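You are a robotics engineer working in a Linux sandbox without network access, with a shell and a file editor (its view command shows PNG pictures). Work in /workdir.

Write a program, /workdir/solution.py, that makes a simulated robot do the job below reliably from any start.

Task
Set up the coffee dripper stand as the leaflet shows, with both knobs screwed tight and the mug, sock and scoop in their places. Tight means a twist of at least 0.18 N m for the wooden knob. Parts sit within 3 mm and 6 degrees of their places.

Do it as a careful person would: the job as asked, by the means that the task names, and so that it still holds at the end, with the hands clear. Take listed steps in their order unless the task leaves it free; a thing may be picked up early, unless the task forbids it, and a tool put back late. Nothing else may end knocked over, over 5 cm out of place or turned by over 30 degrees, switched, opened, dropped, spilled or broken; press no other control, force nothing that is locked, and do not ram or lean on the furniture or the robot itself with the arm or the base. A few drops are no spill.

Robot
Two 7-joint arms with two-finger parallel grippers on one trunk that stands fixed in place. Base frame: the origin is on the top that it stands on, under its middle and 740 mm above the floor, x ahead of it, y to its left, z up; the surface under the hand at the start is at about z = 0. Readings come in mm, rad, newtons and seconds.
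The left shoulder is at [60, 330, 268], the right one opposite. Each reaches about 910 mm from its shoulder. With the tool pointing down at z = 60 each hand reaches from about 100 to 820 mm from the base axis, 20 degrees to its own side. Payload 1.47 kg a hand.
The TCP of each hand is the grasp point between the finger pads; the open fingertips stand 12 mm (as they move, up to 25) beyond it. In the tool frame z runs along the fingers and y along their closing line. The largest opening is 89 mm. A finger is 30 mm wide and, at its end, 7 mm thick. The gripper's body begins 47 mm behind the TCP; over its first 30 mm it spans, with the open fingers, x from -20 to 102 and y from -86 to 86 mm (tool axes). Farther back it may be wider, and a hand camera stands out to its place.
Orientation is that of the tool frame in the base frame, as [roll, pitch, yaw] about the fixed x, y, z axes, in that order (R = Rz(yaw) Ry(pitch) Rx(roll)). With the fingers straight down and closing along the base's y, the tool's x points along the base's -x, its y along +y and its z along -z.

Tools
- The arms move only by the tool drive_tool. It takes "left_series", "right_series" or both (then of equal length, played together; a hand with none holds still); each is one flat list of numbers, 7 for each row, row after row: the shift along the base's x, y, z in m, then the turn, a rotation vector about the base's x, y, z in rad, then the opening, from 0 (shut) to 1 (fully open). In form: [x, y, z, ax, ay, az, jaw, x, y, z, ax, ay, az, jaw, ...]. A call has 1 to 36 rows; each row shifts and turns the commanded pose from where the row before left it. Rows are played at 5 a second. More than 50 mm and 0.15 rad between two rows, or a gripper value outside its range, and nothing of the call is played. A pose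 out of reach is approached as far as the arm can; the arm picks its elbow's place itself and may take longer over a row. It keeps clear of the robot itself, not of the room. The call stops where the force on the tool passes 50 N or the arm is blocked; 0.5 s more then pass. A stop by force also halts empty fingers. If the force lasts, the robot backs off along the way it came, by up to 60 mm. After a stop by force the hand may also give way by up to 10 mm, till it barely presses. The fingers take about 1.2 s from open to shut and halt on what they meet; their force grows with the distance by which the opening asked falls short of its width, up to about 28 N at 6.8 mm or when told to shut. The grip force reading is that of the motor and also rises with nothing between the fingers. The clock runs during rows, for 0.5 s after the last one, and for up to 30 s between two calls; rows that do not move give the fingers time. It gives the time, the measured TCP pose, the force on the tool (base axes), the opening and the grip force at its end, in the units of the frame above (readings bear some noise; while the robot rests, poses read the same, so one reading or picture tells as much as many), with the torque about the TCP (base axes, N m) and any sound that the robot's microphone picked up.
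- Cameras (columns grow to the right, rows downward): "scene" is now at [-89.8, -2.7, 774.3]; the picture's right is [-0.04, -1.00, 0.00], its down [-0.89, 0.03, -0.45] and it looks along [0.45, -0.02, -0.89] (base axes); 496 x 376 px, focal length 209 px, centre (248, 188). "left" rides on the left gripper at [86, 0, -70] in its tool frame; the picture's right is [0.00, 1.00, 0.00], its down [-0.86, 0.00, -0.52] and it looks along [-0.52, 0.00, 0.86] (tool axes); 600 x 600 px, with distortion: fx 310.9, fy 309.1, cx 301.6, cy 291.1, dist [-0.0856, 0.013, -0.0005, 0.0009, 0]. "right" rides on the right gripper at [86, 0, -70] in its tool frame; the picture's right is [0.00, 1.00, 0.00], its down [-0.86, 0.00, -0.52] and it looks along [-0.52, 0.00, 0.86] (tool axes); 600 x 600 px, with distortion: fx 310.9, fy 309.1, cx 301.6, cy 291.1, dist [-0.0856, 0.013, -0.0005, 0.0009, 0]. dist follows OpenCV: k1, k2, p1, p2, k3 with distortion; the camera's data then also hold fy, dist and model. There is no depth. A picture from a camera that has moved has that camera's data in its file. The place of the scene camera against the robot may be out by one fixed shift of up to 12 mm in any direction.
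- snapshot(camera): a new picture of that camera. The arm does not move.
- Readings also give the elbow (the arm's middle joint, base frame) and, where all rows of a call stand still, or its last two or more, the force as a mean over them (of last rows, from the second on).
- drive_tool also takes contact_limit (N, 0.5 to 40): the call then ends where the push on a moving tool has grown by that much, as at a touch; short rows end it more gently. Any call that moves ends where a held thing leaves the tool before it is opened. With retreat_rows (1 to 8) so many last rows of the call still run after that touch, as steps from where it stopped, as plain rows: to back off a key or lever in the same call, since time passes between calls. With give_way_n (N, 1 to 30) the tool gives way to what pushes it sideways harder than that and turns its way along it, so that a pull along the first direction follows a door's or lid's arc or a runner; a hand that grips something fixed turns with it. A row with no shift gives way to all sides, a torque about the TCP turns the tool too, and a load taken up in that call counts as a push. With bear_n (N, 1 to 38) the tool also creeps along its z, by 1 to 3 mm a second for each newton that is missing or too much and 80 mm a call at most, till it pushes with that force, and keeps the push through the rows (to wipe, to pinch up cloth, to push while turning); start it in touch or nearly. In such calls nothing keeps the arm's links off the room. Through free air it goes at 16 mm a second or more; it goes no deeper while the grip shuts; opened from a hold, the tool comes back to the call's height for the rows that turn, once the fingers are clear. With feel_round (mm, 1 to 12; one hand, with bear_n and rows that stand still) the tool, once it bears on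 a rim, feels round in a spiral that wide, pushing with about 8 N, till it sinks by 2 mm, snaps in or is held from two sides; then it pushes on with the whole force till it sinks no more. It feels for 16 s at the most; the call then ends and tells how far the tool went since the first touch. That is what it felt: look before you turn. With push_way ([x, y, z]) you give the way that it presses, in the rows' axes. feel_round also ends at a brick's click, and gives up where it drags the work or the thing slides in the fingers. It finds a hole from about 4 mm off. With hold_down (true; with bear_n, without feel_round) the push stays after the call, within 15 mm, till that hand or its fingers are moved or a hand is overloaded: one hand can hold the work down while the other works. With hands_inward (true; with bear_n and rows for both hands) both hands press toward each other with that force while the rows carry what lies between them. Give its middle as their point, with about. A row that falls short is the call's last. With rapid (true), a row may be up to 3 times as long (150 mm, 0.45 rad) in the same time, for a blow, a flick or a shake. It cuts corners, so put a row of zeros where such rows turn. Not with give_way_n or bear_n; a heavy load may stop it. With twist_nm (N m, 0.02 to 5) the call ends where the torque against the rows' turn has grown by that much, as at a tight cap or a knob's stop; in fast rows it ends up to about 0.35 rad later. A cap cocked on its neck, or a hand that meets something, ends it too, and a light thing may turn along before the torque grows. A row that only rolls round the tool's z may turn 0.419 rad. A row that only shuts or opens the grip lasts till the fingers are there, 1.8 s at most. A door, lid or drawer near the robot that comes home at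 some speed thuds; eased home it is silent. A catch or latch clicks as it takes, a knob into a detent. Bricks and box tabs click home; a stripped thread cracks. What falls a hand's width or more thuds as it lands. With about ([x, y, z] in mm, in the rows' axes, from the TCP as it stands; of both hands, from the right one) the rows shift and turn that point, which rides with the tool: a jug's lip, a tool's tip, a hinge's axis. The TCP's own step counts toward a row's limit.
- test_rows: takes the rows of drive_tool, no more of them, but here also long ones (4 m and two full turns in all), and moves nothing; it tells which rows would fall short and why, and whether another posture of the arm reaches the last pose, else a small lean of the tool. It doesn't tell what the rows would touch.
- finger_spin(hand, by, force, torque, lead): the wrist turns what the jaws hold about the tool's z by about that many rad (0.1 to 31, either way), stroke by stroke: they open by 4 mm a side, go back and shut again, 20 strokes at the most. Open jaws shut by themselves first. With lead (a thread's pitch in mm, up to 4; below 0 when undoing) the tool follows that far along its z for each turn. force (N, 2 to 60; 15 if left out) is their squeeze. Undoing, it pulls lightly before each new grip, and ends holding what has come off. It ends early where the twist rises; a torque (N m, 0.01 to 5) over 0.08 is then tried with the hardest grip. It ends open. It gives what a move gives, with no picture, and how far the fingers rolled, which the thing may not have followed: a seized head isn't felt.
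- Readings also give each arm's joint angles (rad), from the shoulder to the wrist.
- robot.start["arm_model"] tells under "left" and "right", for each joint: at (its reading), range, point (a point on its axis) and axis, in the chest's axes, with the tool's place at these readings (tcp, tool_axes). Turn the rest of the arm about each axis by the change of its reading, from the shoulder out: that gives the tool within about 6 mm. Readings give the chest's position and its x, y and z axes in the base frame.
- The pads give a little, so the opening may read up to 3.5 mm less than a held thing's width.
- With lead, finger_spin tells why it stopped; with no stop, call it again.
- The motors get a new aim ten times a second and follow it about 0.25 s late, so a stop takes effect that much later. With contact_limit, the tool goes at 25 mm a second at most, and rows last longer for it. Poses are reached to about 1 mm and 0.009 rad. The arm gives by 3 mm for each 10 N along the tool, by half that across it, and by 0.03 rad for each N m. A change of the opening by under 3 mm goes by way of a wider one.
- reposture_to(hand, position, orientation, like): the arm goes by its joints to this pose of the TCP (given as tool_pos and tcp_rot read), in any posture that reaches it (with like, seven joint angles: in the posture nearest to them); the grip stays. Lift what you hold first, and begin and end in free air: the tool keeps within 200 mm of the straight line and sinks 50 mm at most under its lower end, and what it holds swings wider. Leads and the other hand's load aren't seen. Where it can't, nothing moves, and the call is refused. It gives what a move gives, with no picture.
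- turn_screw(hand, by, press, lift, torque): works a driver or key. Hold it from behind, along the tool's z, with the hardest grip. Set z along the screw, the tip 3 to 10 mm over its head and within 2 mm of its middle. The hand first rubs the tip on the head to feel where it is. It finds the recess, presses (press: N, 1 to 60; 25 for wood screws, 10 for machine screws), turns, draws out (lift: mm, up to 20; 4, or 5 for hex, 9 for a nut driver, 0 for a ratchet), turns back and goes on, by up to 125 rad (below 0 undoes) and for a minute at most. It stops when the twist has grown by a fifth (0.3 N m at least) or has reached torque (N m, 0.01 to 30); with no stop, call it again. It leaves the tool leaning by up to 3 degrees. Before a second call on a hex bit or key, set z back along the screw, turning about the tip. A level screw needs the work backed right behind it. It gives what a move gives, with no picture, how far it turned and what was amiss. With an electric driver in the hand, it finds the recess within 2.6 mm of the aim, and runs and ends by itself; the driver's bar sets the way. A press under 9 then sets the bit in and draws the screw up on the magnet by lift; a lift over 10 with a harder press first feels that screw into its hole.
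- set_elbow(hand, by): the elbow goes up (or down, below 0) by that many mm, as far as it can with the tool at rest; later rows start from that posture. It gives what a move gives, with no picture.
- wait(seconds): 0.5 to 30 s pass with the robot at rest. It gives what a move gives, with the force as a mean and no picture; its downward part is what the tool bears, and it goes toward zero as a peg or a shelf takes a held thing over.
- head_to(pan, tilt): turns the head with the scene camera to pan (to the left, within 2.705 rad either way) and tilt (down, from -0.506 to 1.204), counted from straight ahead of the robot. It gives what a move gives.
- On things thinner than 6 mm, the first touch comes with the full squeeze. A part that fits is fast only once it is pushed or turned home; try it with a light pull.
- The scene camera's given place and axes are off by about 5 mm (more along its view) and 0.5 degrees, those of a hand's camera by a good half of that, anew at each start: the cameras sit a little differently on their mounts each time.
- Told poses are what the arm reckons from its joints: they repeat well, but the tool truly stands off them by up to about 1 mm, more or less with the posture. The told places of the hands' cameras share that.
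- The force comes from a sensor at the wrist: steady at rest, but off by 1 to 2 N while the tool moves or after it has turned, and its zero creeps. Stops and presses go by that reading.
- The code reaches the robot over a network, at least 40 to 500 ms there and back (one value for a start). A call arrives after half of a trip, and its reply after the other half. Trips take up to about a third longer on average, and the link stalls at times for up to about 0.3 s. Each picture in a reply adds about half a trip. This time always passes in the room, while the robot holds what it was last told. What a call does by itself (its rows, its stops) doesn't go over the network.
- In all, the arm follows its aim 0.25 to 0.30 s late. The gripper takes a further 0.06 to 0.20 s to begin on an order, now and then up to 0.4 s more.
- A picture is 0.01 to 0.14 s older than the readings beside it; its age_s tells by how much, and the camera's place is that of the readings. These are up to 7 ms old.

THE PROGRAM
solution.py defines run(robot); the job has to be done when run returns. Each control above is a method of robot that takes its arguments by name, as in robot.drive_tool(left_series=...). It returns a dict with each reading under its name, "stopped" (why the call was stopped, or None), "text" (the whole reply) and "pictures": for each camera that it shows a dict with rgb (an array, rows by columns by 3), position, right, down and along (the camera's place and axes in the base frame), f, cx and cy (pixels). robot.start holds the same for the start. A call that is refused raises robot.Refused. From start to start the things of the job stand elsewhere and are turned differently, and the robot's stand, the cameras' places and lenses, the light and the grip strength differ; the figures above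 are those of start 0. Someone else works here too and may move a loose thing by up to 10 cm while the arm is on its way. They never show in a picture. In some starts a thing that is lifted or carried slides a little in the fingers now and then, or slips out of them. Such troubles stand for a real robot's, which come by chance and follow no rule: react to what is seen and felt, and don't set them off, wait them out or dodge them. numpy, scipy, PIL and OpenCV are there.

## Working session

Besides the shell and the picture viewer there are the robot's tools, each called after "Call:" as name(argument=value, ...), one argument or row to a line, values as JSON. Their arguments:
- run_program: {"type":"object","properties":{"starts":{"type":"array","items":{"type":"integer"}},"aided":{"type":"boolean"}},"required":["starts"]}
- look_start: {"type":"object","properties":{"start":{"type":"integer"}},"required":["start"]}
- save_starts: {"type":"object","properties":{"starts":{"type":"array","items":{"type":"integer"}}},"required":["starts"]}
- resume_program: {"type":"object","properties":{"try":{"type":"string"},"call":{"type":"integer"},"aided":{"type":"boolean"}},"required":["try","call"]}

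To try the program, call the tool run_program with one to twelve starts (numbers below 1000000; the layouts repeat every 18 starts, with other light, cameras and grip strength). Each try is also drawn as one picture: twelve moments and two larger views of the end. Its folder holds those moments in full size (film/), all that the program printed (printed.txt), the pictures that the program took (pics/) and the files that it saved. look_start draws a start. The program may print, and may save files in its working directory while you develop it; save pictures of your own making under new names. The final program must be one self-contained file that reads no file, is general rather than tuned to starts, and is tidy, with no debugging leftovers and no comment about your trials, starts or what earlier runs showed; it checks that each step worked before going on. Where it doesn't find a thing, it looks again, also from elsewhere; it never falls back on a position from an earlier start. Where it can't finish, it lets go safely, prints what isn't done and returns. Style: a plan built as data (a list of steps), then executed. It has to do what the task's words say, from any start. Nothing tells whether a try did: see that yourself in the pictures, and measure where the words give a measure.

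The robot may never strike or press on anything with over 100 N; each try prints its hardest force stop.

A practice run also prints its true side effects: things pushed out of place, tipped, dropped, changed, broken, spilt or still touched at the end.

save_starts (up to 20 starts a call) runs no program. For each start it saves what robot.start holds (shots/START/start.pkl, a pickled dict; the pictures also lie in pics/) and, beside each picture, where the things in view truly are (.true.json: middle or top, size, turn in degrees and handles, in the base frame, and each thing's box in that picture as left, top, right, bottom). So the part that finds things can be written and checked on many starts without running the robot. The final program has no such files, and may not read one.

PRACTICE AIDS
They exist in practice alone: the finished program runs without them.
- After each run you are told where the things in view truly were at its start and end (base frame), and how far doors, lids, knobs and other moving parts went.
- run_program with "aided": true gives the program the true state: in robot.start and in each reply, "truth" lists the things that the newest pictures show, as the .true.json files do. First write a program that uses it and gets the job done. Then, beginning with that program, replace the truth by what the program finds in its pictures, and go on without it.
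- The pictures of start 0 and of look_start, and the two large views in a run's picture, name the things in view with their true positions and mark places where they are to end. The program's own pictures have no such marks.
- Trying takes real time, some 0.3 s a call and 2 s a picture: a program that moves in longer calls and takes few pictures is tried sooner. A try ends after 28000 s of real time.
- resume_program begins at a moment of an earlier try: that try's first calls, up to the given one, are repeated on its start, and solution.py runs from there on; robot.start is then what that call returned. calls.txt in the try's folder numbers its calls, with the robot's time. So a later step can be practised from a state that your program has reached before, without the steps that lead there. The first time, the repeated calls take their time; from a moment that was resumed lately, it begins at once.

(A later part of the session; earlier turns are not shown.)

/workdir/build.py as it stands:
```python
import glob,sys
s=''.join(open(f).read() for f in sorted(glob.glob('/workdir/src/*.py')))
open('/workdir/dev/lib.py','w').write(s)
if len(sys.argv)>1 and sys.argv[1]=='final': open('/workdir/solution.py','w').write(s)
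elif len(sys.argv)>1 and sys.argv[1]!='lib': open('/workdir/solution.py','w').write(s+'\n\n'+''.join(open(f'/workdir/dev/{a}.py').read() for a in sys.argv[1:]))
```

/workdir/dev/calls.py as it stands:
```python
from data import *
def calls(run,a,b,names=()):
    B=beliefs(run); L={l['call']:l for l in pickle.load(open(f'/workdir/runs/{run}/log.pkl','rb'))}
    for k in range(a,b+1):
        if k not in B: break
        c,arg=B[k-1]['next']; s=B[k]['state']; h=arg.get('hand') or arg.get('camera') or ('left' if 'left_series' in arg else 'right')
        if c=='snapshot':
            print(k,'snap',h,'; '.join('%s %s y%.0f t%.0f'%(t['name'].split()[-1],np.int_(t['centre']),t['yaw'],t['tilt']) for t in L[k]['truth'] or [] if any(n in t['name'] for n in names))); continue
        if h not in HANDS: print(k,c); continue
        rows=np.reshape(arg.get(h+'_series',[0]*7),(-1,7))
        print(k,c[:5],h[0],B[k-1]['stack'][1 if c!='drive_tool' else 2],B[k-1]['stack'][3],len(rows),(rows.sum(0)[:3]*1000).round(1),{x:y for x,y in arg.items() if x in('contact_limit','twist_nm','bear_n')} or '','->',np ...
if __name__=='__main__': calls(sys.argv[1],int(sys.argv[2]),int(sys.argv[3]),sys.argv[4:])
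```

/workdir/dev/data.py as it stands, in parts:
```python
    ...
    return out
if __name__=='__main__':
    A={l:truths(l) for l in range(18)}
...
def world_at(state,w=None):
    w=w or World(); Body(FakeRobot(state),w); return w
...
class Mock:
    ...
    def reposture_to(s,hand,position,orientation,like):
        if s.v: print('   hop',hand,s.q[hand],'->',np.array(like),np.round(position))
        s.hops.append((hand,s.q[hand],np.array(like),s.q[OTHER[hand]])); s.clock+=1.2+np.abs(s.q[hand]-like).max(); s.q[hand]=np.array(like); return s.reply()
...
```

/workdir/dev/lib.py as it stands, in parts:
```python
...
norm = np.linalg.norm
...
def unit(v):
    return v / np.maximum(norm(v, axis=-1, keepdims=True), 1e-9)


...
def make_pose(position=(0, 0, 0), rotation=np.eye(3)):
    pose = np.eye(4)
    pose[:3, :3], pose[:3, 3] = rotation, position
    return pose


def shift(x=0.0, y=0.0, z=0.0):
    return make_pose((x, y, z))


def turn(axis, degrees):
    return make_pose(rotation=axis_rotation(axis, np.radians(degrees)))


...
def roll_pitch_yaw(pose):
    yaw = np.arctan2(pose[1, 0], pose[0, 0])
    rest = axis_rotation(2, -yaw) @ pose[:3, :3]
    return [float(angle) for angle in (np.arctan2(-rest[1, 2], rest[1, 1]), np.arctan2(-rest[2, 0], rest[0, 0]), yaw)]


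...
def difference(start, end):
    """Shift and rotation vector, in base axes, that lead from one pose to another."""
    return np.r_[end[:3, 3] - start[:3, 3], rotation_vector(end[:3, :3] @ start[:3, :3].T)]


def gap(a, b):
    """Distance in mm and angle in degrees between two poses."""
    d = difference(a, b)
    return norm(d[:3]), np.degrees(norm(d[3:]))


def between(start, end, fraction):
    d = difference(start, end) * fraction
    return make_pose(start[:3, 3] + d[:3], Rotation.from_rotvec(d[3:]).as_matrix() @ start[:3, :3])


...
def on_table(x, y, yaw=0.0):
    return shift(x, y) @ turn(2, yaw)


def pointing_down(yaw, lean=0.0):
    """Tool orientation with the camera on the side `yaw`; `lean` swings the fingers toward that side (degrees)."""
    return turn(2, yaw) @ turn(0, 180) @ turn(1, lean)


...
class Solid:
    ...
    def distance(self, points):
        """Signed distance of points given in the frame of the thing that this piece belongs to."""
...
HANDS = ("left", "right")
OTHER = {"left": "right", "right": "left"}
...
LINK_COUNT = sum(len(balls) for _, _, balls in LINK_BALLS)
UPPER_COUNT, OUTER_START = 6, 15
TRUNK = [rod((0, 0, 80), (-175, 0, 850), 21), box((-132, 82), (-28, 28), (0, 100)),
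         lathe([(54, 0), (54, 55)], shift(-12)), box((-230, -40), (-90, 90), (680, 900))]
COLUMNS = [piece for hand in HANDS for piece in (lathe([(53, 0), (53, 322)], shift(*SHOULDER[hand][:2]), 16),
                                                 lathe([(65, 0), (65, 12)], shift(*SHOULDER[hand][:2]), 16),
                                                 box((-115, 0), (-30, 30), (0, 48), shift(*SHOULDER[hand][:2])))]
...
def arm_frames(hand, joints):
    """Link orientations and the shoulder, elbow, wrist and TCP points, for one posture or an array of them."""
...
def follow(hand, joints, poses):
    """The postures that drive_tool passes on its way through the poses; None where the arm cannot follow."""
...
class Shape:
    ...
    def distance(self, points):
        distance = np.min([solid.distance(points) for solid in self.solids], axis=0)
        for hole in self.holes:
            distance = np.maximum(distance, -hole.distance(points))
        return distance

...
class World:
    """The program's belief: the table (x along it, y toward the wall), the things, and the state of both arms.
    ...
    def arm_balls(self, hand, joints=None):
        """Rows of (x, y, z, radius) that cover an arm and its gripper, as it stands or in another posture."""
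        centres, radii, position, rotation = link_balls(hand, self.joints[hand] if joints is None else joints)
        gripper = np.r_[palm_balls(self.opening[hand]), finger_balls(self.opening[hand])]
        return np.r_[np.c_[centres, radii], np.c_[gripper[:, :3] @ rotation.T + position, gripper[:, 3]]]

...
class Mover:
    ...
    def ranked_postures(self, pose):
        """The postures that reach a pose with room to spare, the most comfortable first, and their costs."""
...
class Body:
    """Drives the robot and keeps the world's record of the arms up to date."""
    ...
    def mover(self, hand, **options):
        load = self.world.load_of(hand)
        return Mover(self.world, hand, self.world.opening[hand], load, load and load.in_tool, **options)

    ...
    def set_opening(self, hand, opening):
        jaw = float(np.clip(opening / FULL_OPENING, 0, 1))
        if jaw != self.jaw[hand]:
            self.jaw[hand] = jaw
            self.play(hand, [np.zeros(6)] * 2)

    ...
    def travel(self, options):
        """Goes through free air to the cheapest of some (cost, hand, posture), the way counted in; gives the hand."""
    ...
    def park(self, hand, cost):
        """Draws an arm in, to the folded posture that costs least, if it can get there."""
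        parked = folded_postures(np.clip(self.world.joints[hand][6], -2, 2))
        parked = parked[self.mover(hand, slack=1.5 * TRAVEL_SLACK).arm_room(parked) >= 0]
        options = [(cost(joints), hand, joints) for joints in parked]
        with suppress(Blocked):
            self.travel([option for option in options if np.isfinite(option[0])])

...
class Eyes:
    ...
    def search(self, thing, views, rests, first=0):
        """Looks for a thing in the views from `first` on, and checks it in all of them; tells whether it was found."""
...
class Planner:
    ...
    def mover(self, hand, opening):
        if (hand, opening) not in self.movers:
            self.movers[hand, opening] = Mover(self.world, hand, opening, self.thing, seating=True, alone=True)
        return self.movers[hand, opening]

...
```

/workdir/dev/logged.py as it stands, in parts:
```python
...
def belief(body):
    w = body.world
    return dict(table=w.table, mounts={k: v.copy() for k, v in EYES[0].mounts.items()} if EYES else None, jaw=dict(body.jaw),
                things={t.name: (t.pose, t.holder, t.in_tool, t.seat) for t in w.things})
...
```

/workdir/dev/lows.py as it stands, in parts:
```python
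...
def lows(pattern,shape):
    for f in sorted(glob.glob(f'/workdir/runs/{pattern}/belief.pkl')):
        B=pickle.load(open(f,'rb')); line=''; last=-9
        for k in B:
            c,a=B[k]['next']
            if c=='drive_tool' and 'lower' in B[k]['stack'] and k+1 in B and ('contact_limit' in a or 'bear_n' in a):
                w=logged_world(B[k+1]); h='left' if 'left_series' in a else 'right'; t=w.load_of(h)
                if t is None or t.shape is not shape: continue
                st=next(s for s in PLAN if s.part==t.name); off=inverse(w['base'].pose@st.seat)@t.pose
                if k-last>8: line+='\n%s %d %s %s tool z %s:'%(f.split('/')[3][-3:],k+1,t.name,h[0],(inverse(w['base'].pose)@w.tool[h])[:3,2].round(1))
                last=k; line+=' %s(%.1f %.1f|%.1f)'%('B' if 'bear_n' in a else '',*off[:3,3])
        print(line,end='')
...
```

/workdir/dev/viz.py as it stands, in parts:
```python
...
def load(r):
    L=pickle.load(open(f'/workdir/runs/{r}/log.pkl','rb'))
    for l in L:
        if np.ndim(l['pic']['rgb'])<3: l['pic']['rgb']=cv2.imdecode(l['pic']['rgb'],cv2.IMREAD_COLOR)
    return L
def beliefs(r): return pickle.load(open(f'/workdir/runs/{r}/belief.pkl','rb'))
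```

```bash
cd /workdir/dev; export OMP_NUM_THREADS=1 OPENBLAS_NUM_THREADS=1; python3 calls.py 018_start130 399 460 sock; cat viz.py
```

```text
399 snap left sock [  97 -175   53] y-35 t10
400 drive l take_stance fingers_round 2 [0. 0. 0.]  -> [ 96.5 -80.2 211.7] o 34.0 F [-0.4 -1.  -0.4] 
401 repos r <genexpr> travel 1 [0 0 0]  -> [ 393.9 -466.3  339.1] o 40.1 F [0.4 0.2 0.1] 
402 repos r <genexpr> travel 1 [0 0 0]  -> [  59.5 -687.6  407.4] o 40.1 F [0.6 0.6 0. ] 
403 repos r <genexpr> travel 1 [0 0 0]  -> [-279.2 -451.6  515.2] o 40.1 F [ 1.2  0.9 -0.3] 
404 repos l <genexpr> travel 1 [0 0 0]  -> [  95.3 -210.5  163. ] o 34.0 F [-0.2  0.1  0.3] 
405 snap left sock [  97 -175   53] y-35 t10
406 drive l fingers_round __enter__ 1 [ -4.4   0.8 -14.7]  -> [  91.  -210.   149.2] o 34.0 F [ 0.1 -0.5  0.3] 
407 drive l fingers_round __enter__ 3 [-0.1  0.3 -0.9]  -> [  91.2 -209.5  148.2] o 34.0 F [-0.1 -0.1  0.4] 
408 drive l fingers_round __enter__ 3 [-11.   -5.1 -38.1] {'contact_limit': 4.0} -> [  79.5 -214.   109.1] o 34.0 F [0.1 0.1 0. ] 
409 snap left sock [  97 -175   53] y-35 t10
410 drive l grip new 2 [0. 0. 0.]  -> [  79.9 -214.4  109.5] o 13.9 F [ 0.5 -0.4  0.1] 
411 drive l pick carry 11 [  0.   0. 100.]  -> [  79.5 -214.3  156.8] o 9.2 F [ 0.1 -0.1 -0.5] 
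412 repos l <genexpr> travel 1 [0 0 0]  -> [  79.3 -214.3  156.5] o 0.0 F [ 0.  -0.1  0. ] STOP
413 repos l <genexpr> travel 1 [0 0 0]  -> [  90.9 -148.7  171.1] o 0.0 F [-0.6  0.  -0.5] 
414 repos l <genexpr> travel 1 [0 0 0]  -> [ 90.5 -81.9 173.8] o 0.0 F [ 0.5 -0.9 -0.5] 
415 snap left sock [  59 -206   15] y-42 t72
416 repos l <genexpr> travel 1 [0 0 0]  -> [ 162.2 -190.4  172.7] o 0.0 F [-0.2 -1.8  0.1] 
417 snap left sock [  59 -206   15] y-42 t72
418 repos l <genexpr> travel 1 [0 0 0]  -> [  70.3 -100.7  142.1] o 0.0 F [ 0.2 -0.4  0.6] 
419 repos l <genexpr> travel 1 [0 0 0]  -> [ 31.3 -64.5 131.2] o 0.0 F [1.2 0.2 0.6] 
420 repos l <genexpr> travel 1 [0 0 0]  -> [ -10.1 -124.3  129.5] o 0.0 F [ 1.3 -0.6  0.7] 
421 repos l <genexpr> travel 1 [0 0 0]  -> [ -28.8 -232.7   72.4] o 0.0 F [ 2.8 -0.8  1. ] 
422 drive l fingers_round __enter__ 2 [0. 0. 0.]  -> [ -28.6 -232.7   72.5] o 34.0 F [ 2.8 -0.6  0.8] 
423 snap left sock [  59 -206   15] y-42 t72
424 drive l fingers_round __enter__ 1 [ 8.4 -3.5 -9.6]  -> [ -20.8 -236.5   62.5] o 34.0 F [ 2.8 -0.7  1. ] 
425 drive l fingers_round __enter__ 3 [0.6 0.3 0.4]  -> [ -19.6 -236.5   63.5] o 34.0 F [ 2.8 -1.   0.9] 
426 drive l fingers_round __enter__ 3 [-0.6  0.3 -0.6]  -> [ -20.6 -236.6   62.3] o 34.0 F [ 3.  -0.9  0.9] 
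427 drive l fingers_round __enter__ 3 [0.4 0.4 0.6]  -> [ -20.7 -235.5   63.4] o 34.0 F [ 2.9 -0.9  0.7] 
428 drive l fingers_round __enter__ 3 [ 0.5 -0.7 -0.5]  -> [ -19.6 -236.5   62.2] o 34.0 F [ 2.7 -0.9  1. ] 
429 drive l fingers_round __enter__ 3 [ 24.6  -6.9 -29.6] {'contact_limit': 4.0} -> [ -15.7 -237.4   58. ] o 34.0 F [0.  0.  0.3] 
430 snap left sock [  59 -206   15] y-42 t72
431 drive l let_go fingers_round 6 [-34.6  10.1  41.5]  -> [ -50.4 -226.9   99.4] o 34.0 F [0.2 0.1 0. ] 
432 repos l <genexpr> travel 1 [0 0 0]  -> [ 110.8 -176.2  184.3] o 34.0 F [-1.3 -2.3 -0.4] 
433 snap left sock [  59 -206   15] y-42 t72
434 repos l <genexpr> travel 1 [0 0 0]  -> [ 131.7 -141.4  165. ] o 34.0 F [-2.   0.6 -0.9] 
435 repos l <genexpr> travel 1 [0 0 0]  -> [ 175.3 -126.8  209.2] o 34.0 F [-2.4  3.1 -1.6] 
436 repos l <genexpr> travel 1 [0 0 0]  -> [  56.9 -186.   104.4] o 34.0 F [-2.6  2.6 -1.9] 
437 repos l <genexpr> travel 1 [0 0 0]  -> [   5.3 -177.4   84.9] o 34.0 F [-2.6  2.5 -1.6] 
438 repos l <genexpr> travel 1 [0 0 0]  -> [  -1.3 -224.2   82. ] o 34.0 F [-3.6  2.1 -2.1] 
439 repos l <genexpr> travel 1 [0 0 0]  -> [ -31.9 -235.9   73. ] o 34.0 F [-3.3  1.6 -1.9] 
440 snap left sock [  59 -206   15] y-42 t72
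441 drive l fingers_round __enter__ 2 [ 10.6  -1.3 -13.8]  -> [ -20.9 -237.2   59. ] o 34.0 F [-3.5  1.8 -2.3] 
442 drive l fingers_round __enter__ 3 [ 26.9  -6.6 -28.3] {'contact_limit': 4.0} -> [ -17.  -238.    54.9] o 34.0 F [ 0.1 -0.1  0.1] 
443 snap left sock [  59 -206   15] y-42 t72
444 drive l let_go fingers_round 6 [-37.4   9.3  39.2]  -> [ -54.1 -229.4   94.3] o 34.0 F [ 0.2  0.1 -0.1] 
445 repos l <genexpr> travel 1 [0 0 0]  -> [ -21.7 -207.2  161.5] o 34.0 F [0.5 0.8 0. ] 
446 snap left sock [  59 -206   15] y-42 t72
447 repos r <genexpr> travel 1 [0 0 0]  -> [-142.3 -498.   458.7] o 40.1 F [1.1 1.1 0. ] 
448 repos r <genexpr> travel 1 [0 0 0]  -> [-188.1 -418.2  459.5] o 40.1 F [ 1.1  0.6 -0.8] 
449 repos r <genexpr> travel 1 [0 0 0]  -> [-187.8 -418.7  459.3] o 40.1 F [ 1.3  0.9 -0.4] 
450 repos l <genexpr> travel 1 [0 0 0]  -> [ -32.4 -225.6  139.8] o 34.0 F [2.3 0.5 1.2] 
451 repos l <genexpr> travel 1 [0 0 0]  -> [ -31.1 -234.    72.4] o 34.0 F [ 3.4 -1.2  1.7] 
452 snap left sock [  59 -206   15] y-42 t72
453 drive l fingers_round __enter__ 1 [11.5 -2.3 -9.4]  -> [ -19.4 -236.6   63.9] o 34.0 F [ 3.6 -1.6  2. ] 
454 drive l fingers_round __enter__ 3 [-0.2  0.3 -0.9]  -> [ -19.4 -236.4   62.7] o 34.0 F [ 3.3 -1.7  2.1] 
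455 drive l fingers_round __enter__ 3 [ 25.1  -7.  -30. ] {'contact_limit': 4.0} -> [ -15.4 -237.4   58. ] o 34.0 F [0.1 0.1 0. ] 
456 snap left sock [  59 -206   15] y-42 t72
457 drive l let_go fingers_round 6 [-34.5   9.9  41.7]  -> [ -49.6 -227.8   99.8] o 34.0 F [ 0.2  0.2 -0.1] 
458 repos l <genexpr> travel 1 [0 0 0]  -> [  16.8 -208.   179.6] o 34.0 F [-0.1 -0.9  0.1] 
459 snap left sock [  59 -206   15] y-42 t72
460 repos r <genexpr> travel 1 [0 0 0]  -> [-187.7 -418.7  459. ] o 40.1 F [ 1.2  1.1 -0.5] 
import numpy as np,cv2,pickle
def project(pic,P):
    d=np.asarray(P,float)-pic['position']; z=d@pic['along']; x=d@pic['right']/z; y=d@pic['down']/z
    r2=x*x+y*y
    if 'dist' in pic:
        k1,k2,p1,p2,k3=pic['dist']; k=1+r2*(k1+r2*(k2+r2*k3))
        x,y=x*k+2*p1*x*y+p2*(r2+2*x*x),y*k+p1*(r2+2*y*y)+2*p2*x*y
    uv=np.stack([pic['f']*x+pic['cx'],pic.get('fy',pic['f'])*y+pic['cy']],-1)
    uv[(z<=1)|(r2>4)]=-1e4
    return uv
def ortho(pic,o,ex,ey,xr,yr,s,grid=0,col=(0,255,255)):
    xs=np.arange(xr[0],xr[1],1/s); ys=np.arange(yr[1],yr[0],-1/s)
    X,Y=np.meshgrid(xs,ys); P=np.array(o,float)+X[...,None]*np.array(ex)+Y[...,None]*np.array(ey)
    uv=project(pic,P).astype(np.float32)
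    im=cv2.remap(pic['rgb'],uv[...,0],uv[...,1],cv2.INTER_CUBIC)
    if grid:
        ov=im.copy()
        for x in np.arange(np.ceil(xr[0]/grid)*grid,xr[1],grid):
            c=int(round((x-xr[0])*s)); cv2.line(ov,(c,0),(c,im.shape[0]),col,1)
        for y in np.arange(np.ceil(yr[0]/grid)*grid,yr[1],grid):
            c=int(round((yr[1]-y)*s)); cv2.line(ov,(0,c),(im.shape[1],c),col,1)
        im=cv2.addWeighted(im,.72,ov,.28,0)
        for x in np.arange(np.ceil(xr[0]/grid)*grid,xr[1],grid):
            cv2.putText(im,'%d'%x,(int((x-xr[0])*s)+1,10),0,.33,(255,255,0))
        for y in np.arange(np.ceil(yr[0]/grid)*grid,yr[1],grid):
            cv2.putText(im,'%d'%y,(0,int((yr[1]-y)*s)-1),0,.33,(255,255,0))
    return im
def tile(ims,cols,out='/workdir/pics/m.png'):
    h=max(i.shape[0] for i in ims);w=max(i.shape[1] for i in ims);rows=(len(ims)+cols-1)//cols
    M=np.zeros((rows*h,cols*w,3),np.uint8)
    for k,i in enumerate(ims): M[k//cols*h:k//cols*h+i.shape[0],k%cols*w:k%cols*w+i.shape[1]]=i
    cv2.imwrite(out,M[...,::-1])
def load(r):
    L=pickle.load(open(f'/workdir/runs/{r}/log.pkl','rb'))
    for l in L:
        if np.ndim(l['pic']['rgb'])<3: l['pic']['rgb']=cv2.imdecode(l['pic']['rgb'],cv2.IMREAD_COLOR)
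    return L
def beliefs(r): return pickle.load(open(f'/workdir/runs/{r}/belief.pkl','rb'))
```

```bash
cd /workdir/dev; export OMP_NUM_THREADS=1 OPENBLAS_NUM_THREADS=1; python3 - <<'E'
from data import *
B=beliefs('018_start130')
for k in (411,429,442,455):
    s=B[k]['state']; print(k,B[k-1]['next'][0],s['stopped'],'|',s['text'][:900]); print()
E
```

```text
411 drive_tool None | clock: 817.1
left_tool_pos: [79.5, -214.3, 156.8]
left_tcp_rot: [-2.985, 0.253, 1.004]
left_force: [0.1, -0.1, -0.5]
left_torque: [0.01, 0.03, -0.01]
left_opening: 9.2
left_gripper_force: 1.6
left_joint angles: [1.307, 0.267, 0.145, 1.96, 0.328, 0.852, 2.22]
left_elbow: [85.7, 204.9, 537.1]
left hand out of reach, approached as far as the arm can: row 6 (row 6: the arm would meet the other arm; short by 8.0 mm and 0.0 rad)
right_tool_pos: [-279.3, -451.3, 515.2]
right_tcp_rot: [3.14, 0.004, 1.482]
right_force: [1.1, 1.2, -0.3]
right_torque: [-0.19, 0.2, 0.01]
right_opening: 40.1
right_gripper_force: 0.1
right_joint angles: [-2.709, -0.201, -0.073, 1.4, -0.01, 1.941, 2.018]
right_elbow: [65.1, -323.0, 566.0]
left joints allow a turn about the tool's z of: [2.094, -0.873]
chest position: [-0.0, 0.0, 267.8]
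chest axes: [[1.0, 0.0, 0.0], [0.0, 1.0, 0.0], [0.0, 0.0, 1.0]]
head pan, tilt: [0.0

429 drive_tool None | clock: 845.4
left_tool_pos: [-15.7, -237.4, 58.0]
left_tcp_rot: [-2.848, 0.662, -2.967]
left_force: [0.0, 0.0, 0.3]
left_torque: [0.0, 0.03, 0.0]
left_opening: 34.0
left_gripper_force: 0.1
left_joint angles: [1.107, 1.107, 1.197, 1.703, -1.613, 1.705, -0.372]
left_elbow: [137.0, 65.8, 382.0]
left hand out of reach, approached as far as the arm can: row 1 (row 1: the arm would meet the robot's body; short by 7.0 mm and 0.0 rad)
right_tool_pos: [-279.3, -451.3, 515.2]
right_tcp_rot: [3.14, 0.004, 1.482]
right_force: [1.0, 1.1, -0.3]
right_torque: [-0.19, 0.19, 0.01]
right_opening: 40.1
right_gripper_force: 0.1
right_joint angles: [-2.707, -0.201, -0.073, 1.4, -0.01, 1.941, 2.018]
right_elbow: [65.1, -323.0, 566.0]
left joints allow a turn about the tool's z of: [0.0, 0.0]
chest position: [-0.0, 0.0, 267.8]
chest axes: [[1.0, 0.0, 0.0], [0.0, 1.0, 0.0], [0.0, 0.0, 1.0]]
head pan, tilt: [0.0

442 drive_tool None | clock: 865.6
left_tool_pos: [-17.0, -238.0, 54.9]
left_tcp_rot: [2.843, -0.728, 0.19]
left_force: [0.1, -0.1, 0.1]
left_torque: [0.02, 0.02, 0.0]
left_opening: 34.0
left_gripper_force: 0.0
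left_joint angles: [1.342, 0.897, 0.843, 1.658, -1.377, 1.517, 2.758]
left_elbow: [79.0, 77.1, 423.1]
left hand out of reach, approached as far as the arm can: row 1 (row 1: the arm would meet the robot's body; short by 7.0 mm and 0.0 rad)
right_tool_pos: [-279.3, -451.4, 515.2]
right_tcp_rot: [3.14, 0.004, 1.482]
right_force: [1.1, 1.0, -0.3]
right_torque: [-0.16, 0.2, 0.02]
right_opening: 40.1
right_gripper_force: 0.0
right_joint angles: [-2.707, -0.201, -0.075, 1.4, -0.01, 1.941, 2.018]
right_elbow: [65.1, -323.0, 566.0]
left joints allow a turn about the tool's z of: [0.0, -0.175]
chest position: [-0.0, 0.0, 267.8]
chest axes: [[1.0, 0.0, 0.0], [0.0, 1.0, 0.0], [0.0, 0.0, 1.0]]
head pan, tilt: [0.0

455 drive_tool None | clock: 890.8
left_tool_pos: [-15.4, -237.4, 58.0]
left_tcp_rot: [-2.854, 0.659, -2.97]
left_force: [0.1, 0.1, 0.0]
left_torque: [-0.01, 0.01, -0.01]
left_opening: 34.0
left_gripper_force: 0.1
left_joint angles: [1.038, 1.325, 1.403, 1.71, -1.819, 1.913, -0.401]
left_elbow: [160.9, 57.0, 331.0]
left hand out of reach, approached as far as the arm can: row 1 (row 1: the arm would meet the robot's body; short by 7.0 mm and 0.0 rad)
right_tool_pos: [-187.8, -418.7, 459.0]
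right_tcp_rot: [3.14, 0.0, 1.485]
right_force: [1.1, 0.8, -0.2]
right_torque: [-0.12, 0.19, 0.01]
right_opening: 40.1
right_gripper_force: 0.0
right_joint angles: [-2.73, -0.599, -0.037, 1.897, -0.021, 1.845, 2.032]
right_elbow: [171.0, -279.2, 540.1]
left joints allow a turn about the tool's z of: [0.0, 0.0]
chest position: [-0.0, 0.0, 267.8]
chest axes: [[1.0, 0.0, 0.0], [0.0, 1.0, 0.0], [0.0, 0.0, 1.0]]
head pan, tilt: [
```

```bash
cd /workdir/dev; export OMP_NUM_THREADS=1 OPENBLAS_NUM_THREADS=1; cat > short.py <<'E'
from data import *
import re
def events(pattern):
    for f in sorted(glob.glob(f'/workdir/runs/{pattern}/belief.pkl')):
        run=f.split('/')[3]; B=beliefs(run); last=None
        for k in sorted(B):
            if k-1 not in B: continue
            s=B[k]['state']; t=s.get('text','')
            if t==last: 
                yield run,k,'REFUSED',B[k-1],B[k]; continue
            last=t
            for line in t.split('\n'):
                if 'out of reach' in line or 'would meet' in line: yield run,k,line,B[k-1],B[k]
if __name__=='__main__':
    for run,k,line,b0,b1 in events(sys.argv[1]):
        c,a=b0['next']
        print(run,k,c,b0['stack'][1:4],re.sub('hand out of reach, approached as far as the arm can:','',line)[:130])
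E
python3 short.py '01[5-9]_*' | grep -v REFUSED; python3 short.py '01[5-9]_*' | grep -c REFUSED; cat r_refuse.py; cat ../runs/019_start0/printed.txt | head -40
```

```text
018_start128 59 drive_tool ['glide', 'fingers_round', '__enter__'] left  row 3 (row 3: the arm would meet the robot's body; short by 6.0 mm and 0.0 rad)
018_start128 73 drive_tool ['glide', 'fingers_round', '__enter__'] left  row 3 (row 3: the arm would meet the robot's body; short by 6.0 mm and 0.0 rad)
018_start130 411 drive_tool ['glide', 'pick', 'carry'] left  row 6 (row 6: the arm would meet the other arm; short by 8.0 mm and 0.0 rad)
018_start130 429 drive_tool ['glide', 'fingers_round', '__enter__'] left  row 1 (row 1: the arm would meet the robot's body; short by 7.0 mm and 0.0 rad)
018_start130 442 drive_tool ['glide', 'fingers_round', '__enter__'] left  row 1 (row 1: the arm would meet the robot's body; short by 7.0 mm and 0.0 rad)
018_start130 455 drive_tool ['glide', 'fingers_round', '__enter__'] left  row 1 (row 1: the arm would meet the robot's body; short by 7.0 mm and 0.0 rad)
018_start130 471 drive_tool ['glide', 'fingers_round', '__enter__'] right  row 2 (row 2: the arm would meet the robot's body; short by 5.0 mm and 0.0 rad)
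018_start130 486 drive_tool ['glide', 'fingers_round', '__enter__'] left  row 1 (row 1: the arm would meet the robot's body; short by 7.0 mm and 0.0 rad)
018_start130 496 drive_tool ['glide', 'fingers_round', '__enter__'] left  row 2 (row 2: the arm would meet the robot's body; short by 12.0 mm and 0.0 rad)
018_start130 518 drive_tool ['glide', 'fingers_round', '__enter__'] right  row 1 (row 1: the arm would meet the robot's body; short by 3.0 mm and 0.0 rad)
018_start130 530 drive_tool ['glide', 'fingers_round', '__enter__'] right  row 2 (row 2: the arm would meet the robot's body; short by 13.0 mm and 0.0 rad)
515
CASES=[('left',[0.37,0.14,0.83,2.16,-1.57,0.09,-0.48],[[-0.09,-0.42,1.02,2.67,-2.62,-0.79,1.69],[0.2,-0.11,0.89,2.41,-2.14,-0.33,0.67]]),
('left',[-0.49,0.29,1.85,2.23,0.02,0.81,-2.61],[[0.04,0.08,1.16,1.93,-0.02,1.38,-0.98],[-0.28,-0.03,1.37,1.97,0.02,1.36,-1.22]]),
('left',[1.31,0.27,0.14,1.96,0.33,0.85,2.22],[[0.72,-0.25,-0.01,1.85,0.02,1.81,0.26]]),
('left',[0.21,0.21,0.96,2.21,-0.19,0.98,-1.18],[[-0.95,0.24,1.88,2.24,-0.09,1.31,-2.69]]),
('right',[0.65,0.27,1.81,2.67,-0.71,1.09,-1.93],[[1.49,0.1,1.15,2.55,-0.63,1.54,-1.55]]),
('right',[1.14,0.05,1.64,2.63,-0.78,1.17,-1.44],[[1.27,-0.24,1.39,2.53,-0.5,1.16,-1.05],[1.26,-0.68,1.28,2.17,-0.68,1.43,-0.77]]),
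('right',[0.63,0.02,-0.15,1.89,-0.91,0.19,1.85],[[0.16,0.28,-0.01,1.95,-1.58,-0.99,2.57]]),
('right',[2.72,-0.6,0.04,1.9,0.02,1.84,-1.71],[[2.44,-1.01,-0.1,1.96,-0.22,1.62,-1.89]]),
]
def run(robot):
    np.set_printoptions(precision=2,suppress=True)
    w=World(); body=Body(robot,w); w.table=shift(271,193)@turn(2,45); w.floor=60
    w['leaflet'].pose=on_table(282,536,47)
    for hand,q0,goals in CASES:
        for g in goals:
            q0=np.array(q0,float); g=np.array(g,float)
            try:
                body.park(OTHER[hand],lambda j:-j[0] if OTHER[hand]=='right' else abs(j[0]-1.75))
                body.travel([(0,hand,q0)])
            except Trouble as e: print('could not start',e); continue
            print(hand,'at',w.joints[hand],'tcp',w.tool[hand][:3,3].round(),'to',tool_pose(hand,g)[:3,3].round())
            try: body.hop(hand,g); print('   ok',w.joints[hand]-g)
            except Trouble as e: print('   ',e)
could not start there is no free way for the arm
could not start there is no free way for the arm
could not start there is no free way for the arm
left at [-0.45  0.34  1.82  2.23 -0.06  0.81 -2.56] tcp [ 139. -141.  217.] to [254. -50. 245.]
   ok [ 0.09  0.01 -0.09 -0.   -0.01  0.    0.01]
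could not start there is no free way for the arm
left at [ 0.26  0.2   0.9   2.21 -0.17  0.98 -1.19] tcp [234. -57. 115.] to [265.  48. 177.]
   ok [ 0.07  0.07 -0.05 -0.   -0.06  0.01  0.06]
could not start there is no free way for the arm
right at [ 1.16  0.06  1.62  2.63 -0.79  1.18 -1.43] tcp [-125. -121.   80.] to [-123.  -86.  127.]
   ok [ 0.02  0.01 -0.02 -0.   -0.01  0.01  0.01]
right at [ 1.2   0.05  1.58  2.63 -0.78  1.18 -1.44] tcp [-126. -122.   81.] to [-167.  -24.  385.]
   ok [ 0.01  0.   -0.01  0.   -0.   -0.    0.  ]
could not start there is no free way for the arm
right at [ 2.64 -0.6   0.09  1.9   0.04  1.84 -1.75] tcp [-188. -239.  458.] to [ -37. -129.  563.]
   ok [-1.04  0.52  0.24 -0.5  -2.55 -3.27  2.52]
```

```bash
cd /workdir/dev; export OMP_NUM_THREADS=1 OPENBLAS_NUM_THREADS=1; cat > t.py <<'E'
from short import *
def gaps(w,hand):
    b=w.arm_balls(hand); out=[]
    for name,S in [('trunk%d'%i,s) for i,s in enumerate(TRUNK)]+[('col%d'%i,s) for i,s in enumerate(COLUMNS)]:
        d=S.distance(b[:,:3])-b[:,3]
        if 'col' in name: d[:UPPER_COUNT]=999
        out.append((round(d.min()),name,int(d.argmin())))
    o=w.arm_balls(OTHER[hand]); D=cdist(b[:,:3],o[:,:3])-b[:,3:]-o[:,3]
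    i,j=np.unravel_index(D.argmin(),D.shape); out.append((round(D.min()),'other%d'%j,int(i)))
    return sorted(out)[:3]
if __name__=='__main__':
  for run,k,line,b0,b1 in events('018_*'):
    if line=='REFUSED': continue
    w=world_at(b1['state']); hand=line.split()[0]
    print(run,k,hand,line[line.index('would'):][:40],w.joints[hand],w.tool[hand][:3,3].round(),gaps(w,hand))
E
python3 t.py
```

```text
018_start128 59 left would meet the robot's body; short by 6. [ 1.31  0.75  0.07  1.43 -0.06  0.96  0.69] [ 191. -296.   64.] [(19, 'col3', 30), (28, 'other1', 18), (46, 'col4', 43)]
018_start128 73 left would meet the robot's body; short by 6. [ 1.25  0.75  0.15  1.44 -0.13  0.96 -2.4 ] [ 191. -294.   64.] [(21, 'col3', 37), (46, 'other3', 19), (47, 'col4', 56)]
018_start130 411 left would meet the other arm; short by 8.0 m [1.31 0.27 0.14 1.96 0.33 0.85 2.22] [  80. -214.  157.] [(18, 'col3', 24), (51, 'other4', 19), (110, 'col5', 43)]
018_start130 429 left would meet the robot's body; short by 7. [ 1.11  1.11  1.2   1.7  -1.61  1.71 -0.37] [ -16. -237.   58.] [(30, 'col5', 59), (32, 'col3', 53), (38, 'trunk0', 14)]
018_start130 442 left would meet the robot's body; short by 7. [ 1.34  0.9   0.84  1.66 -1.38  1.52  2.76] [ -17. -238.   55.] [(14, 'trunk0', 14), (29, 'col5', 47), (32, 'col3', 46)]
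018_start130 455 left would meet the robot's body; short by 7. [ 1.04  1.32  1.4   1.71 -1.82  1.91 -0.4 ] [ -15. -237.   58.] [(29, 'col5', 59), (31, 'col3', 53), (39, 'col4', 56)]
018_start130 471 right would meet the robot's body; short by 5. [-2.53  0.32 -0.96  2.69 -0.02  1.26  2.57] [ -16. -238.   47.] [(24, 'col5', 31), (30, 'col4', 43), (32, 'col3', 46)]
018_start130 486 left would meet the robot's body; short by 7. [ 2.74  1.03 -0.98  1.74  0.03  0.86  2.07] [ -17. -238.   54.] [(28, 'col5', 47), (32, 'col3', 46), (36, 'trunk0', 11)]
018_start130 496 left would meet the robot's body; short by 12 [ 2.62  1.09 -0.8   1.54 -0.32  1.11  2.35] [ -20. -240.   49.] [(24, 'col5', 31), (29, 'trunk0', 11), (32, 'col3', 46)]
018_start130 518 right would meet the robot's body; short by 3. [-2.75 -0.37 -1.04  2.87 -0.48  1.26 -0.24] [ -14. -237.   57.] [(30, 'col5', 59), (32, 'col3', 53), (39, 'col4', 56)]
018_start130 530 right would meet the robot's body; short by 13 [ 1.56 -0.2   1.12  2.85 -0.04  1.15  2.54] [ -16. -238.   50.] [(29, 'col5', 47), (32, 'col3', 46), (35, 'col4', 43)]
```

```bash
cd /workdir; cat > dev/r_probe.py <<'E'
import pickle
def run(robot):
    np.set_printoptions(precision=2,suppress=True)
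    w=World(); body=Body(robot,w); w.table=shift(271,193)@turn(2,45); w.floor=130
    w['leaflet'].pose=on_table(282,536,47)
    hand='right'
    def test(poses):
        rows=[np.r_[difference(a,b)*[.001,.001,.001,1,1,1],0.4] for a,b in zip([w.tool[hand]]+poses,poses)]
        try: r=robot.test_rows(**{hand+'_series':np.ravel(rows).tolist()})
        except robot.Refused as e: print('refused',e); return
        print({k:v for k,v in r.items() if k!='pictures'})
    T=w.tool[hand]
    A=make_pose((300,-150,100),T[:3,:3])
    test([A,shift(-300,150)@A])
    test([A,shift(-240,-180)@A,A,shift(-300,150)@A])
    test([A]+[shift(-10*k,5*k)@A for k in range(1,30)])
    for pos,like in (((60,-30,60),None),((60,330,300),None)):
        try: r=robot.reposture_to(hand=hand,position=list(pos),orientation=roll_pitch_yaw(T)); print(r['text'])
        except robot.Refused as e: print('refused',e)
E
python3 build.py r_probe
```

```text
(no output)
```

Call:
run_program(
  starts=[0],
  aided=true,
)

```text
start 0: the program ran to its end; ended at 0 s after 5 calls; force stops 0; side effects: none; picture: runs/020_start0/film.png
truly, at the start (base frame, mm): dripper base middle [194.0, 159.0, 11.0], turned 143.0 degrees; dripper post middle [214.0, -31.0, 10.0], turned 48.0 degrees; dripper post middle [182.0, -102.0, 10.0], turned 45.0 degrees; dripper top middle [347.0, 319.0, 7.0], turned -146.0 degrees; enamel mug middle [204.0, -267.0, 33.0], turned -47.0 degrees; cotton coffee sock middle [380.0, 66.0, 15.0], turned 176.0 degrees; coffee scoop middle [558.0, 120.0, 9.0], turned -17.0 degrees; wooden knob middle [460.0, -106.0, 13.0], turned -75.0 degrees; wooden knob middle [401.0, 215.0, 13.0], turned -40.0 degrees; leaflet middle [282.0, 536.0, 133.0], turned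 47.0 degrees; scoop block middle [679.0, 283.0, 13.0], turned 45.0 degrees; clay beaker middle [64.0, -106.0, 46.0], turned 45.0 degrees
truly, at the end (base frame, mm): dripper base middle [194.0, 159.0, 11.0], turned 143.0 degrees; dripper post middle [214.0, -31.0, 10.0], turned 48.0 degrees; dripper post middle [182.0, -102.0, 10.0], turned 45.0 degrees; dripper top middle [347.0, 319.0, 7.0], turned -146.0 degrees; enamel mug middle [204.0, -267.0, 33.0], turned -47.0 degrees; cotton coffee sock middle [380.0, 66.0, 15.0], turned 176.0 degrees; coffee scoop middle [558.0, 120.0, 9.0], turned -17.0 degrees; wooden knob middle [460.0, -106.0, 13.0], turned -75.0 degrees; wooden knob middle [401.0, 215.0, 13.0], turned -40.0 degrees; leaflet middle [282.0, 536.0, 133.0], turned 47.0 degrees; scoop block middle [679.0, 283.0, 13.0], turned 45.0 degrees; clay beaker middle [64.0, -106.0, 46.0], turned 45.0 degrees
.0, 265.0], 'yaw': 47.0, 'tilt': 0, 'foot_top_z': [0.0, 265.0]}, {'name': 'scoop block', 'centre': [679.0, 283.0, 13.0], 'size': [60.0, 60.0, 26.0], 'yaw': 45.0, 'tilt': 0, 'foot_top_z': [0.0, 26.0]}, {'name': 'clay beaker', 'centre': [64.0, -106.0, 46.0], 'size': [69.0, 69.0, 92.0], 'yaw': 45.0, 'tilt': 0, 'foot_top_z': [0.0, 92.0]}]}
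{'stopped': None, 'text': "right hand would fall short: row 25, 26, 27, 28, 29, 30 (row 25: the arm would meet the robot's body; short by 6.0 mm and 0.0 rad; no clear posture reaches the last pose from here)", 'right hand would fall short': "row 25, 26, 27, 28, 29, 30 (row 25: the arm would meet the robot's body; short by 6.0 mm and 0.0 rad; no clear posture reaches the last pose from here)", 'truth': [{'name': 'dripper base', 'centre': [194.0, 159.0, 11.0], 'size': [190.0, 130.0, 22.0], 'yaw': 143.0, 'tilt': 0, 'foot_top_z': [0.0, 22.0]}, {'name': 'dripper post', 'centre': [214.0, -31.0, 10.0], 'size': [20.0, 20.0, 222.0], 'yaw': 48.0, 'tilt': 90, 'foot_top_z': [0.0, 20.0]}, {'name': 'dripper post', 'centre': [182.0, -102.0, 10.0], 'size': [20.0, 20.0, 222.0], 'yaw': 45.0, 'tilt': 90, 'foot_top_z': [0.0, 20.0]}, {'name': 'dripper top', 'centre': [347.0, 319.0, 7.0], 'size': [176.0, 92.0, 14.0], 'yaw': -146.0, 'tilt': 0, 'foot_top_z': [0.0, 14.0]}, {'name': 'enamel mug', 'centre': [204.0, -267.0, 33.0], 'size': [81.0, 57.0, 66.0], 'yaw': -47.0, 'tilt': 0, 'foot_top_z': [0.0, 66.0]}, {'name': 'cotton coffee sock', 'centre': [380.0, 66.0, 15.0], 'size': [74.0, 132.0, 96.0], 'yaw': 176.0, 'tilt': 72, 'foot_top_z': [-54.0, 85.0]}, {'name': 'coffee scoop', 'centre': [558.0, 120.0, 9.0], 'size': [34.0, 20.0, 111.0], 'yaw': -17.0, 'tilt': 86, 'foot_top_z': [-5.0, 22.0]}, {'name': 'wooden knob', 'centre': [460.0, -106.0, 13.0], 'size': [28.0, 28.0, 25.0], 'yaw': -75.0, 'tilt': 0, 'foot_top_z': [0.0, 25.0]}, {'name': 'wooden knob', 'centre': [401.0, 215.0, 13.0], 'size': [28.0, 28.0, 25.0], 'yaw': -40.0, 'tilt': 0, 'foot_top_z': [0.0, 25.0]}, {'name': 'leaflet', 'centre': [282.0, 536.0, 133.0], 'size': [420.0, 193.0, 265.0], 'yaw': 47.0, 'tilt': 0, 'foot_top_z': [0.0, 265.0]}, {'name':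 'scoop block', 'centre': [679.0, 283.0, 13.0], 'size': [60.0, 60.0, 26.0], 'yaw': 45.0, 'tilt': 0, 'foot_top_z': [0.0, 26.0]}, {'name': 'clay beaker', 'centre': [64.0, -106.0, 46.0], 'size': [69.0, 69.0, 92.0], 'yaw': 45.0, 'tilt': 0, 'foot_top_z': [0.0, 92.0]}]}
refused it found no way there; nothing moved
refused it found no way there; nothing moved
```

```bash
cd /workdir; cut -c1-330 runs/020_start0/printed.txt
```

```text
{'stopped': None, 'text': "right hand would fall short: row 2 (row 2: the arm would meet the robot's body; short by 72.0 mm and 0.0 rad; no clear posture reaches the last pose from here)", 'right hand would fall short': "row 2 (row 2: the arm would meet the robot's body; short by 72.0 mm and 0.0 rad; no clear posture reaches the
{'stopped': None, 'text': 'right hand would fall short: row 2, 3, 4 (row 2: joint 2, 4 at its end (1 is at the shoulder); short by 139.0 mm and 0.0 rad; no clear posture reaches the last pose from here)', 'right hand would fall short': 'row 2, 3, 4 (row 2: joint 2, 4 at its end (1 is at the shoulder); short by 139.0 mm and 0.0 r
{'stopped': None, 'text': "right hand would fall short: row 25, 26, 27, 28, 29, 30 (row 25: the arm would meet the robot's body; short by 6.0 mm and 0.0 rad; no clear posture reaches the last pose from here)", 'right hand would fall short': "row 25, 26, 27, 28, 29, 30 (row 25: the arm would meet the robot's body; short by 6.0 mm
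refused it found no way there; nothing moved
refused it found no way there; nothing moved
```

```bash
cd /workdir; cat > dev/r_probe.py <<'E'
import pickle,re
def run(robot):
    np.set_printoptions(precision=2,suppress=True)
    w=World(); body=Body(robot,w); w.table=shift(271,193)@turn(2,45); w.floor=130
    w['leaflet'].pose=on_table(282,536,47)
    rnd=np.random.default_rng(0); out=[]
    def test(hand,poses):
        rows=[np.r_[difference(a,b)*[.001,.001,.001,1,1,1],body.jaw[hand]] for a,b in zip([w.tool[hand]]+poses,poses)]
        try: r=robot.test_rows(**{hand+'_series':np.ravel(rows).tolist()})
        except robot.Refused as e: return
        out.append(dict(hand=hand,poses=[w.tool[hand]]+poses,text=r['text'],joints=dict(w.joints),opening=dict(w.opening)))
    for n in range(70):
        hand=HANDS[n%2]
        body.set_opening(hand,rnd.choice([10,35,60,88]))
        body.park(OTHER[hand],lambda j:rnd.random()*5)
        for _ in range(200):
            T=shift(rnd.uniform(-150,280),rnd.uniform(-450,450),rnd.uniform(170,260))@pointing_down(rnd.uniform(0,360))@turn(0,rnd.normal(0,20))@turn(1,rnd.normal(0,25))
            q,c=body.mover(hand,slack=18).ranked_postures(T)
            if len(q) and c[0]<2: break
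        try: body.travel([(0,hand,q[0])])
        except Trouble as e: print(n,e); continue
        T=w.tool[hand]
        for k in range(26):
            A=shift(z=rnd.uniform(-T[2,3]+15,60))@T
            targets=[(60,330),(60,-330),(0,0),(-30,330),(-30,-330),(-100,0),(60,0)]
            d=[norm(np.array(t)-T[:2,3]) for t in targets]
            t=np.array(targets[np.argsort(d)[rnd.integers(3)]])+rnd.normal(0,45,2)
            v=np.r_[t-T[:2,3],rnd.normal(0,20)]
            if k>=20: v=np.r_[arm_frames(OTHER[hand],w.joints[OTHER[hand]])[1][rnd.choice(['elbow','wrist','tcp'])]-A[:3,3]]+rnd.normal(0,50,3)
            v=unit(v)*min(norm(v)+30,480); m=int(norm(v)/15)+1
            test(hand,[A]+[shift(*v*(i+1)/m)@A for i in range(m)])
    pickle.dump(out,open('probe.pkl','wb')); print(len(out))
E
python3 build.py r_probe
```

```text
(no output)
```

Call:
run_program(
  starts=[0],
  aided=true,
)

```text
start 0: the program ran to its end; ended at 754 s after 1852 calls; force stops 0; side effects: none; picture: runs/021_start0/film.png
truly, at the start (base frame, mm): dripper base middle [194.0, 159.0, 11.0], turned 143.0 degrees; dripper post middle [214.0, -31.0, 10.0], turned 48.0 degrees; dripper post middle [182.0, -102.0, 10.0], turned 45.0 degrees; dripper top middle [347.0, 319.0, 7.0], turned -146.0 degrees; enamel mug middle [204.0, -267.0, 33.0], turned -47.0 degrees; cotton coffee sock middle [380.0, 66.0, 15.0], turned 176.0 degrees; coffee scoop middle [558.0, 120.0, 9.0], turned -17.0 degrees; wooden knob middle [460.0, -106.0, 13.0], turned -75.0 degrees; wooden knob middle [401.0, 215.0, 13.0], turned -40.0 degrees; leaflet middle [282.0, 536.0, 133.0], turned 47.0 degrees; scoop block middle [679.0, 283.0, 13.0], turned 45.0 degrees; clay beaker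 middle [64.0, -106.0, 46.0], turned 45.0 degrees
truly, at the end (base frame, mm): dripper base middle [194.0, 159.0, 11.0], turned 143.0 degrees; dripper post middle [214.0, -31.0, 10.0], turned 48.0 degrees; dripper post middle [182.0, -102.0, 10.0], turned 45.0 degrees; dripper top middle [347.0, 319.0, 7.0], turned -146.0 degrees; enamel mug middle [204.0, -267.0, 33.0], turned -47.0 degrees; cotton coffee sock middle [380.0, 66.0, 15.0], turned 176.0 degrees; coffee scoop middle [558.0, 120.0, 9.0], turned -17.0 degrees; wooden knob middle [460.0, -106.0, 13.0], turned -75.0 degrees; wooden knob middle [401.0, 215.0, 13.0], turned -40.0 degrees; clay beaker middle [64.0, -106.0, 46.0], turned 45.0 degrees
truly, parts that move: inner terrace door slides from 0 (shut) to 2200 (open) mm: 1150 at the start, 1150 to 1150 on the way, 1150 at the end; middle terrace door slides from 0 (shut) to 1120 (open) mm: 0 at the start, 0 to 0 on the way, 0 at the end
0 there is no free way for the arm
11 there is no free way for the arm
12 there is no free way for the arm
13 there is no free way for the arm
18 there is no free way for the arm
22 there is no free way for the arm
31 there is no free way for the arm
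44 there is no free way for the arm
56 there is no free way for the arm
57 there is no free way for the arm
58 there is no free way for the arm
1534
```

```bash
cd /workdir/dev; export OMP_NUM_THREADS=1 OPENBLAS_NUM_THREADS=1; cat > probe1.py <<'E'
from data import *
import re,collections
P=pickle.load(open('/workdir/runs/021_start0/probe.pkl','rb'))
C=collections.Counter(); S=[]; FREE=[]
for p in P:
    m=re.search(r'\(row (\d+): (.*?); short by ([\d.]+) mm and ([\d.]+)',p['text'])
    h=p['hand']
    if not m: C['ok']+=1; row=len(p['poses']); why='ok'
    else: row,why,short=int(m[1]),m[2],float(m[3]); C[re.sub(r'[\d, ]+',' ',why)]+=1
    if why!='ok' and 'meet' not in why: continue
    poses=p['poses'][1:row]
    if m:
        a,b=p['poses'][row-1],p['poses'][row]; d=gap(a,b)[0]
        poses=poses+[between(a,b,max(0,1-short/d))]
    q=follow(h,p['joints'][h],poses)
    if q is None: C['nofollow']+=1; continue
    S.append(dict(hand=h,why=why,q=q[-1],way=q,other=p['joints'][OTHER[h]],opening=p['opening'],row=row,pose=poses[-1]))
print(C); pickle.dump(S,open('/tmp/probeS.pkl','wb'))
E
python3 probe1.py; cat > probe2.py <<'E'
from data import *
from t import gaps
import collections
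S=pickle.load(open('/tmp/probeS.pkl','rb'))
def W(s,q=None):
    w=World(); w.joints={s['hand']:s['q'] if q is None else q,OTHER[s['hand']]:s['other']}; w.opening=s['opening']; return w
if __name__=='__main__':
  G=collections.defaultdict(list)
  for s in S:
    if s['why']=='ok': continue
    g=gaps(W(s),s['hand'])[0]
    part='link' if g[2]<LINK_COUNT else 'palm' if g[2]<LINK_COUNT+22 else 'finger'
    G[s['why'][15:],g[1].rstrip('0123456789') if 'other' in g[1] else g[1] if 'trunk' in g[1] else 'col%d'%(int(g[1][3:])%3),part].append(g[0])
  for k in sorted(G): print(k,len(G[k]),np.percentile(G[k],[0,10,50,90,100]))
E
python3 probe2.py
```

```text
Counter({"the arm would meet the robot's body": 907, 'the arm would meet the other arm': 273, 'ok': 240, 'nofollow': 103, 'the arm is stretched': 64, 'joint at its end ( is at the shoulder)': 50})
('eet the other arm', 'col0', 'finger') 5 [ 8.  10.4 17.  17.  17. ]
('eet the other arm', 'col0', 'link') 6 [3.  3.5 6.5 8.5 9. ]
('eet the other arm', 'col0', 'palm') 35 [-10.    4.4  11.   16.2  22. ]
('eet the other arm', 'other', 'finger') 6 [-7.  -6.5  1.5  7.5  8. ]
('eet the other arm', 'other', 'link') 113 [-60. -38. -13.  -2.  20.]
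('eet the other arm', 'other', 'palm') 93 [-49.  -41.4  -8.   11.6  31. ]
('eet the other arm', 'trunk0', 'link') 3 [-13.   -5.2  26.   27.6  28. ]
('eet the other arm', 'trunk1', 'finger') 1 [-20. -20. -20. -20. -20.]
('eet the other arm', 'trunk1', 'palm') 2 [-30.  -28.3 -21.5 -14.7 -13. ]
('eet the other arm', 'trunk3', 'link') 1 [-40. -40. -40. -40. -40.]
("eet the robot's body", 'col0', 'finger') 102 [-1.   9.1 17.  28.9 33. ]
("eet the robot's body", 'col0', 'link') 19 [-9. -8. 31. 36. 36.]
("eet the robot's body", 'col0', 'palm') 141 [-11.   1.  13.  23.  28.]
("eet the robot's body", 'col1', 'finger') 4 [19.  19.6 24.5 29.4 30. ]
("eet the robot's body", 'col2', 'finger') 18 [-9.  -6.3 23.  26.  26. ]
("eet the robot's body", 'col2', 'palm') 2 [-29.  -24.2  -5.   14.2  19. ]
("eet the robot's body", 'other', 'link') 17 [-56.  -49.6 -20.   17.   18. ]
("eet the robot's body", 'other', 'palm') 2 [-14.  -12.7  -7.5  -2.3  -1. ]
("eet the robot's body", 'trunk0', 'finger') 57 [-6.  -3.4  0.   2.   3. ]
("eet the robot's body", 'trunk0', 'link') 139 [-58. -36. -15.  -6.   3.]
("eet the robot's body", 'trunk0', 'palm') 180 [-16. -12.  -5.  -2.   4.]
("eet the robot's body", 'trunk1', 'finger') 83 [-32.  -27.8 -16.   27.4  35. ]
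("eet the robot's body", 'trunk1', 'palm') 67 [-54.  -37.4 -24.   -7.6  -4. ]
("eet the robot's body", 'trunk2', 'finger') 7 [-8.  -8.  -4.   0.8  2. ]
("eet the robot's body", 'trunk2', 'palm') 3 [-11.   -9.4  -3.    1.8   3. ]
```

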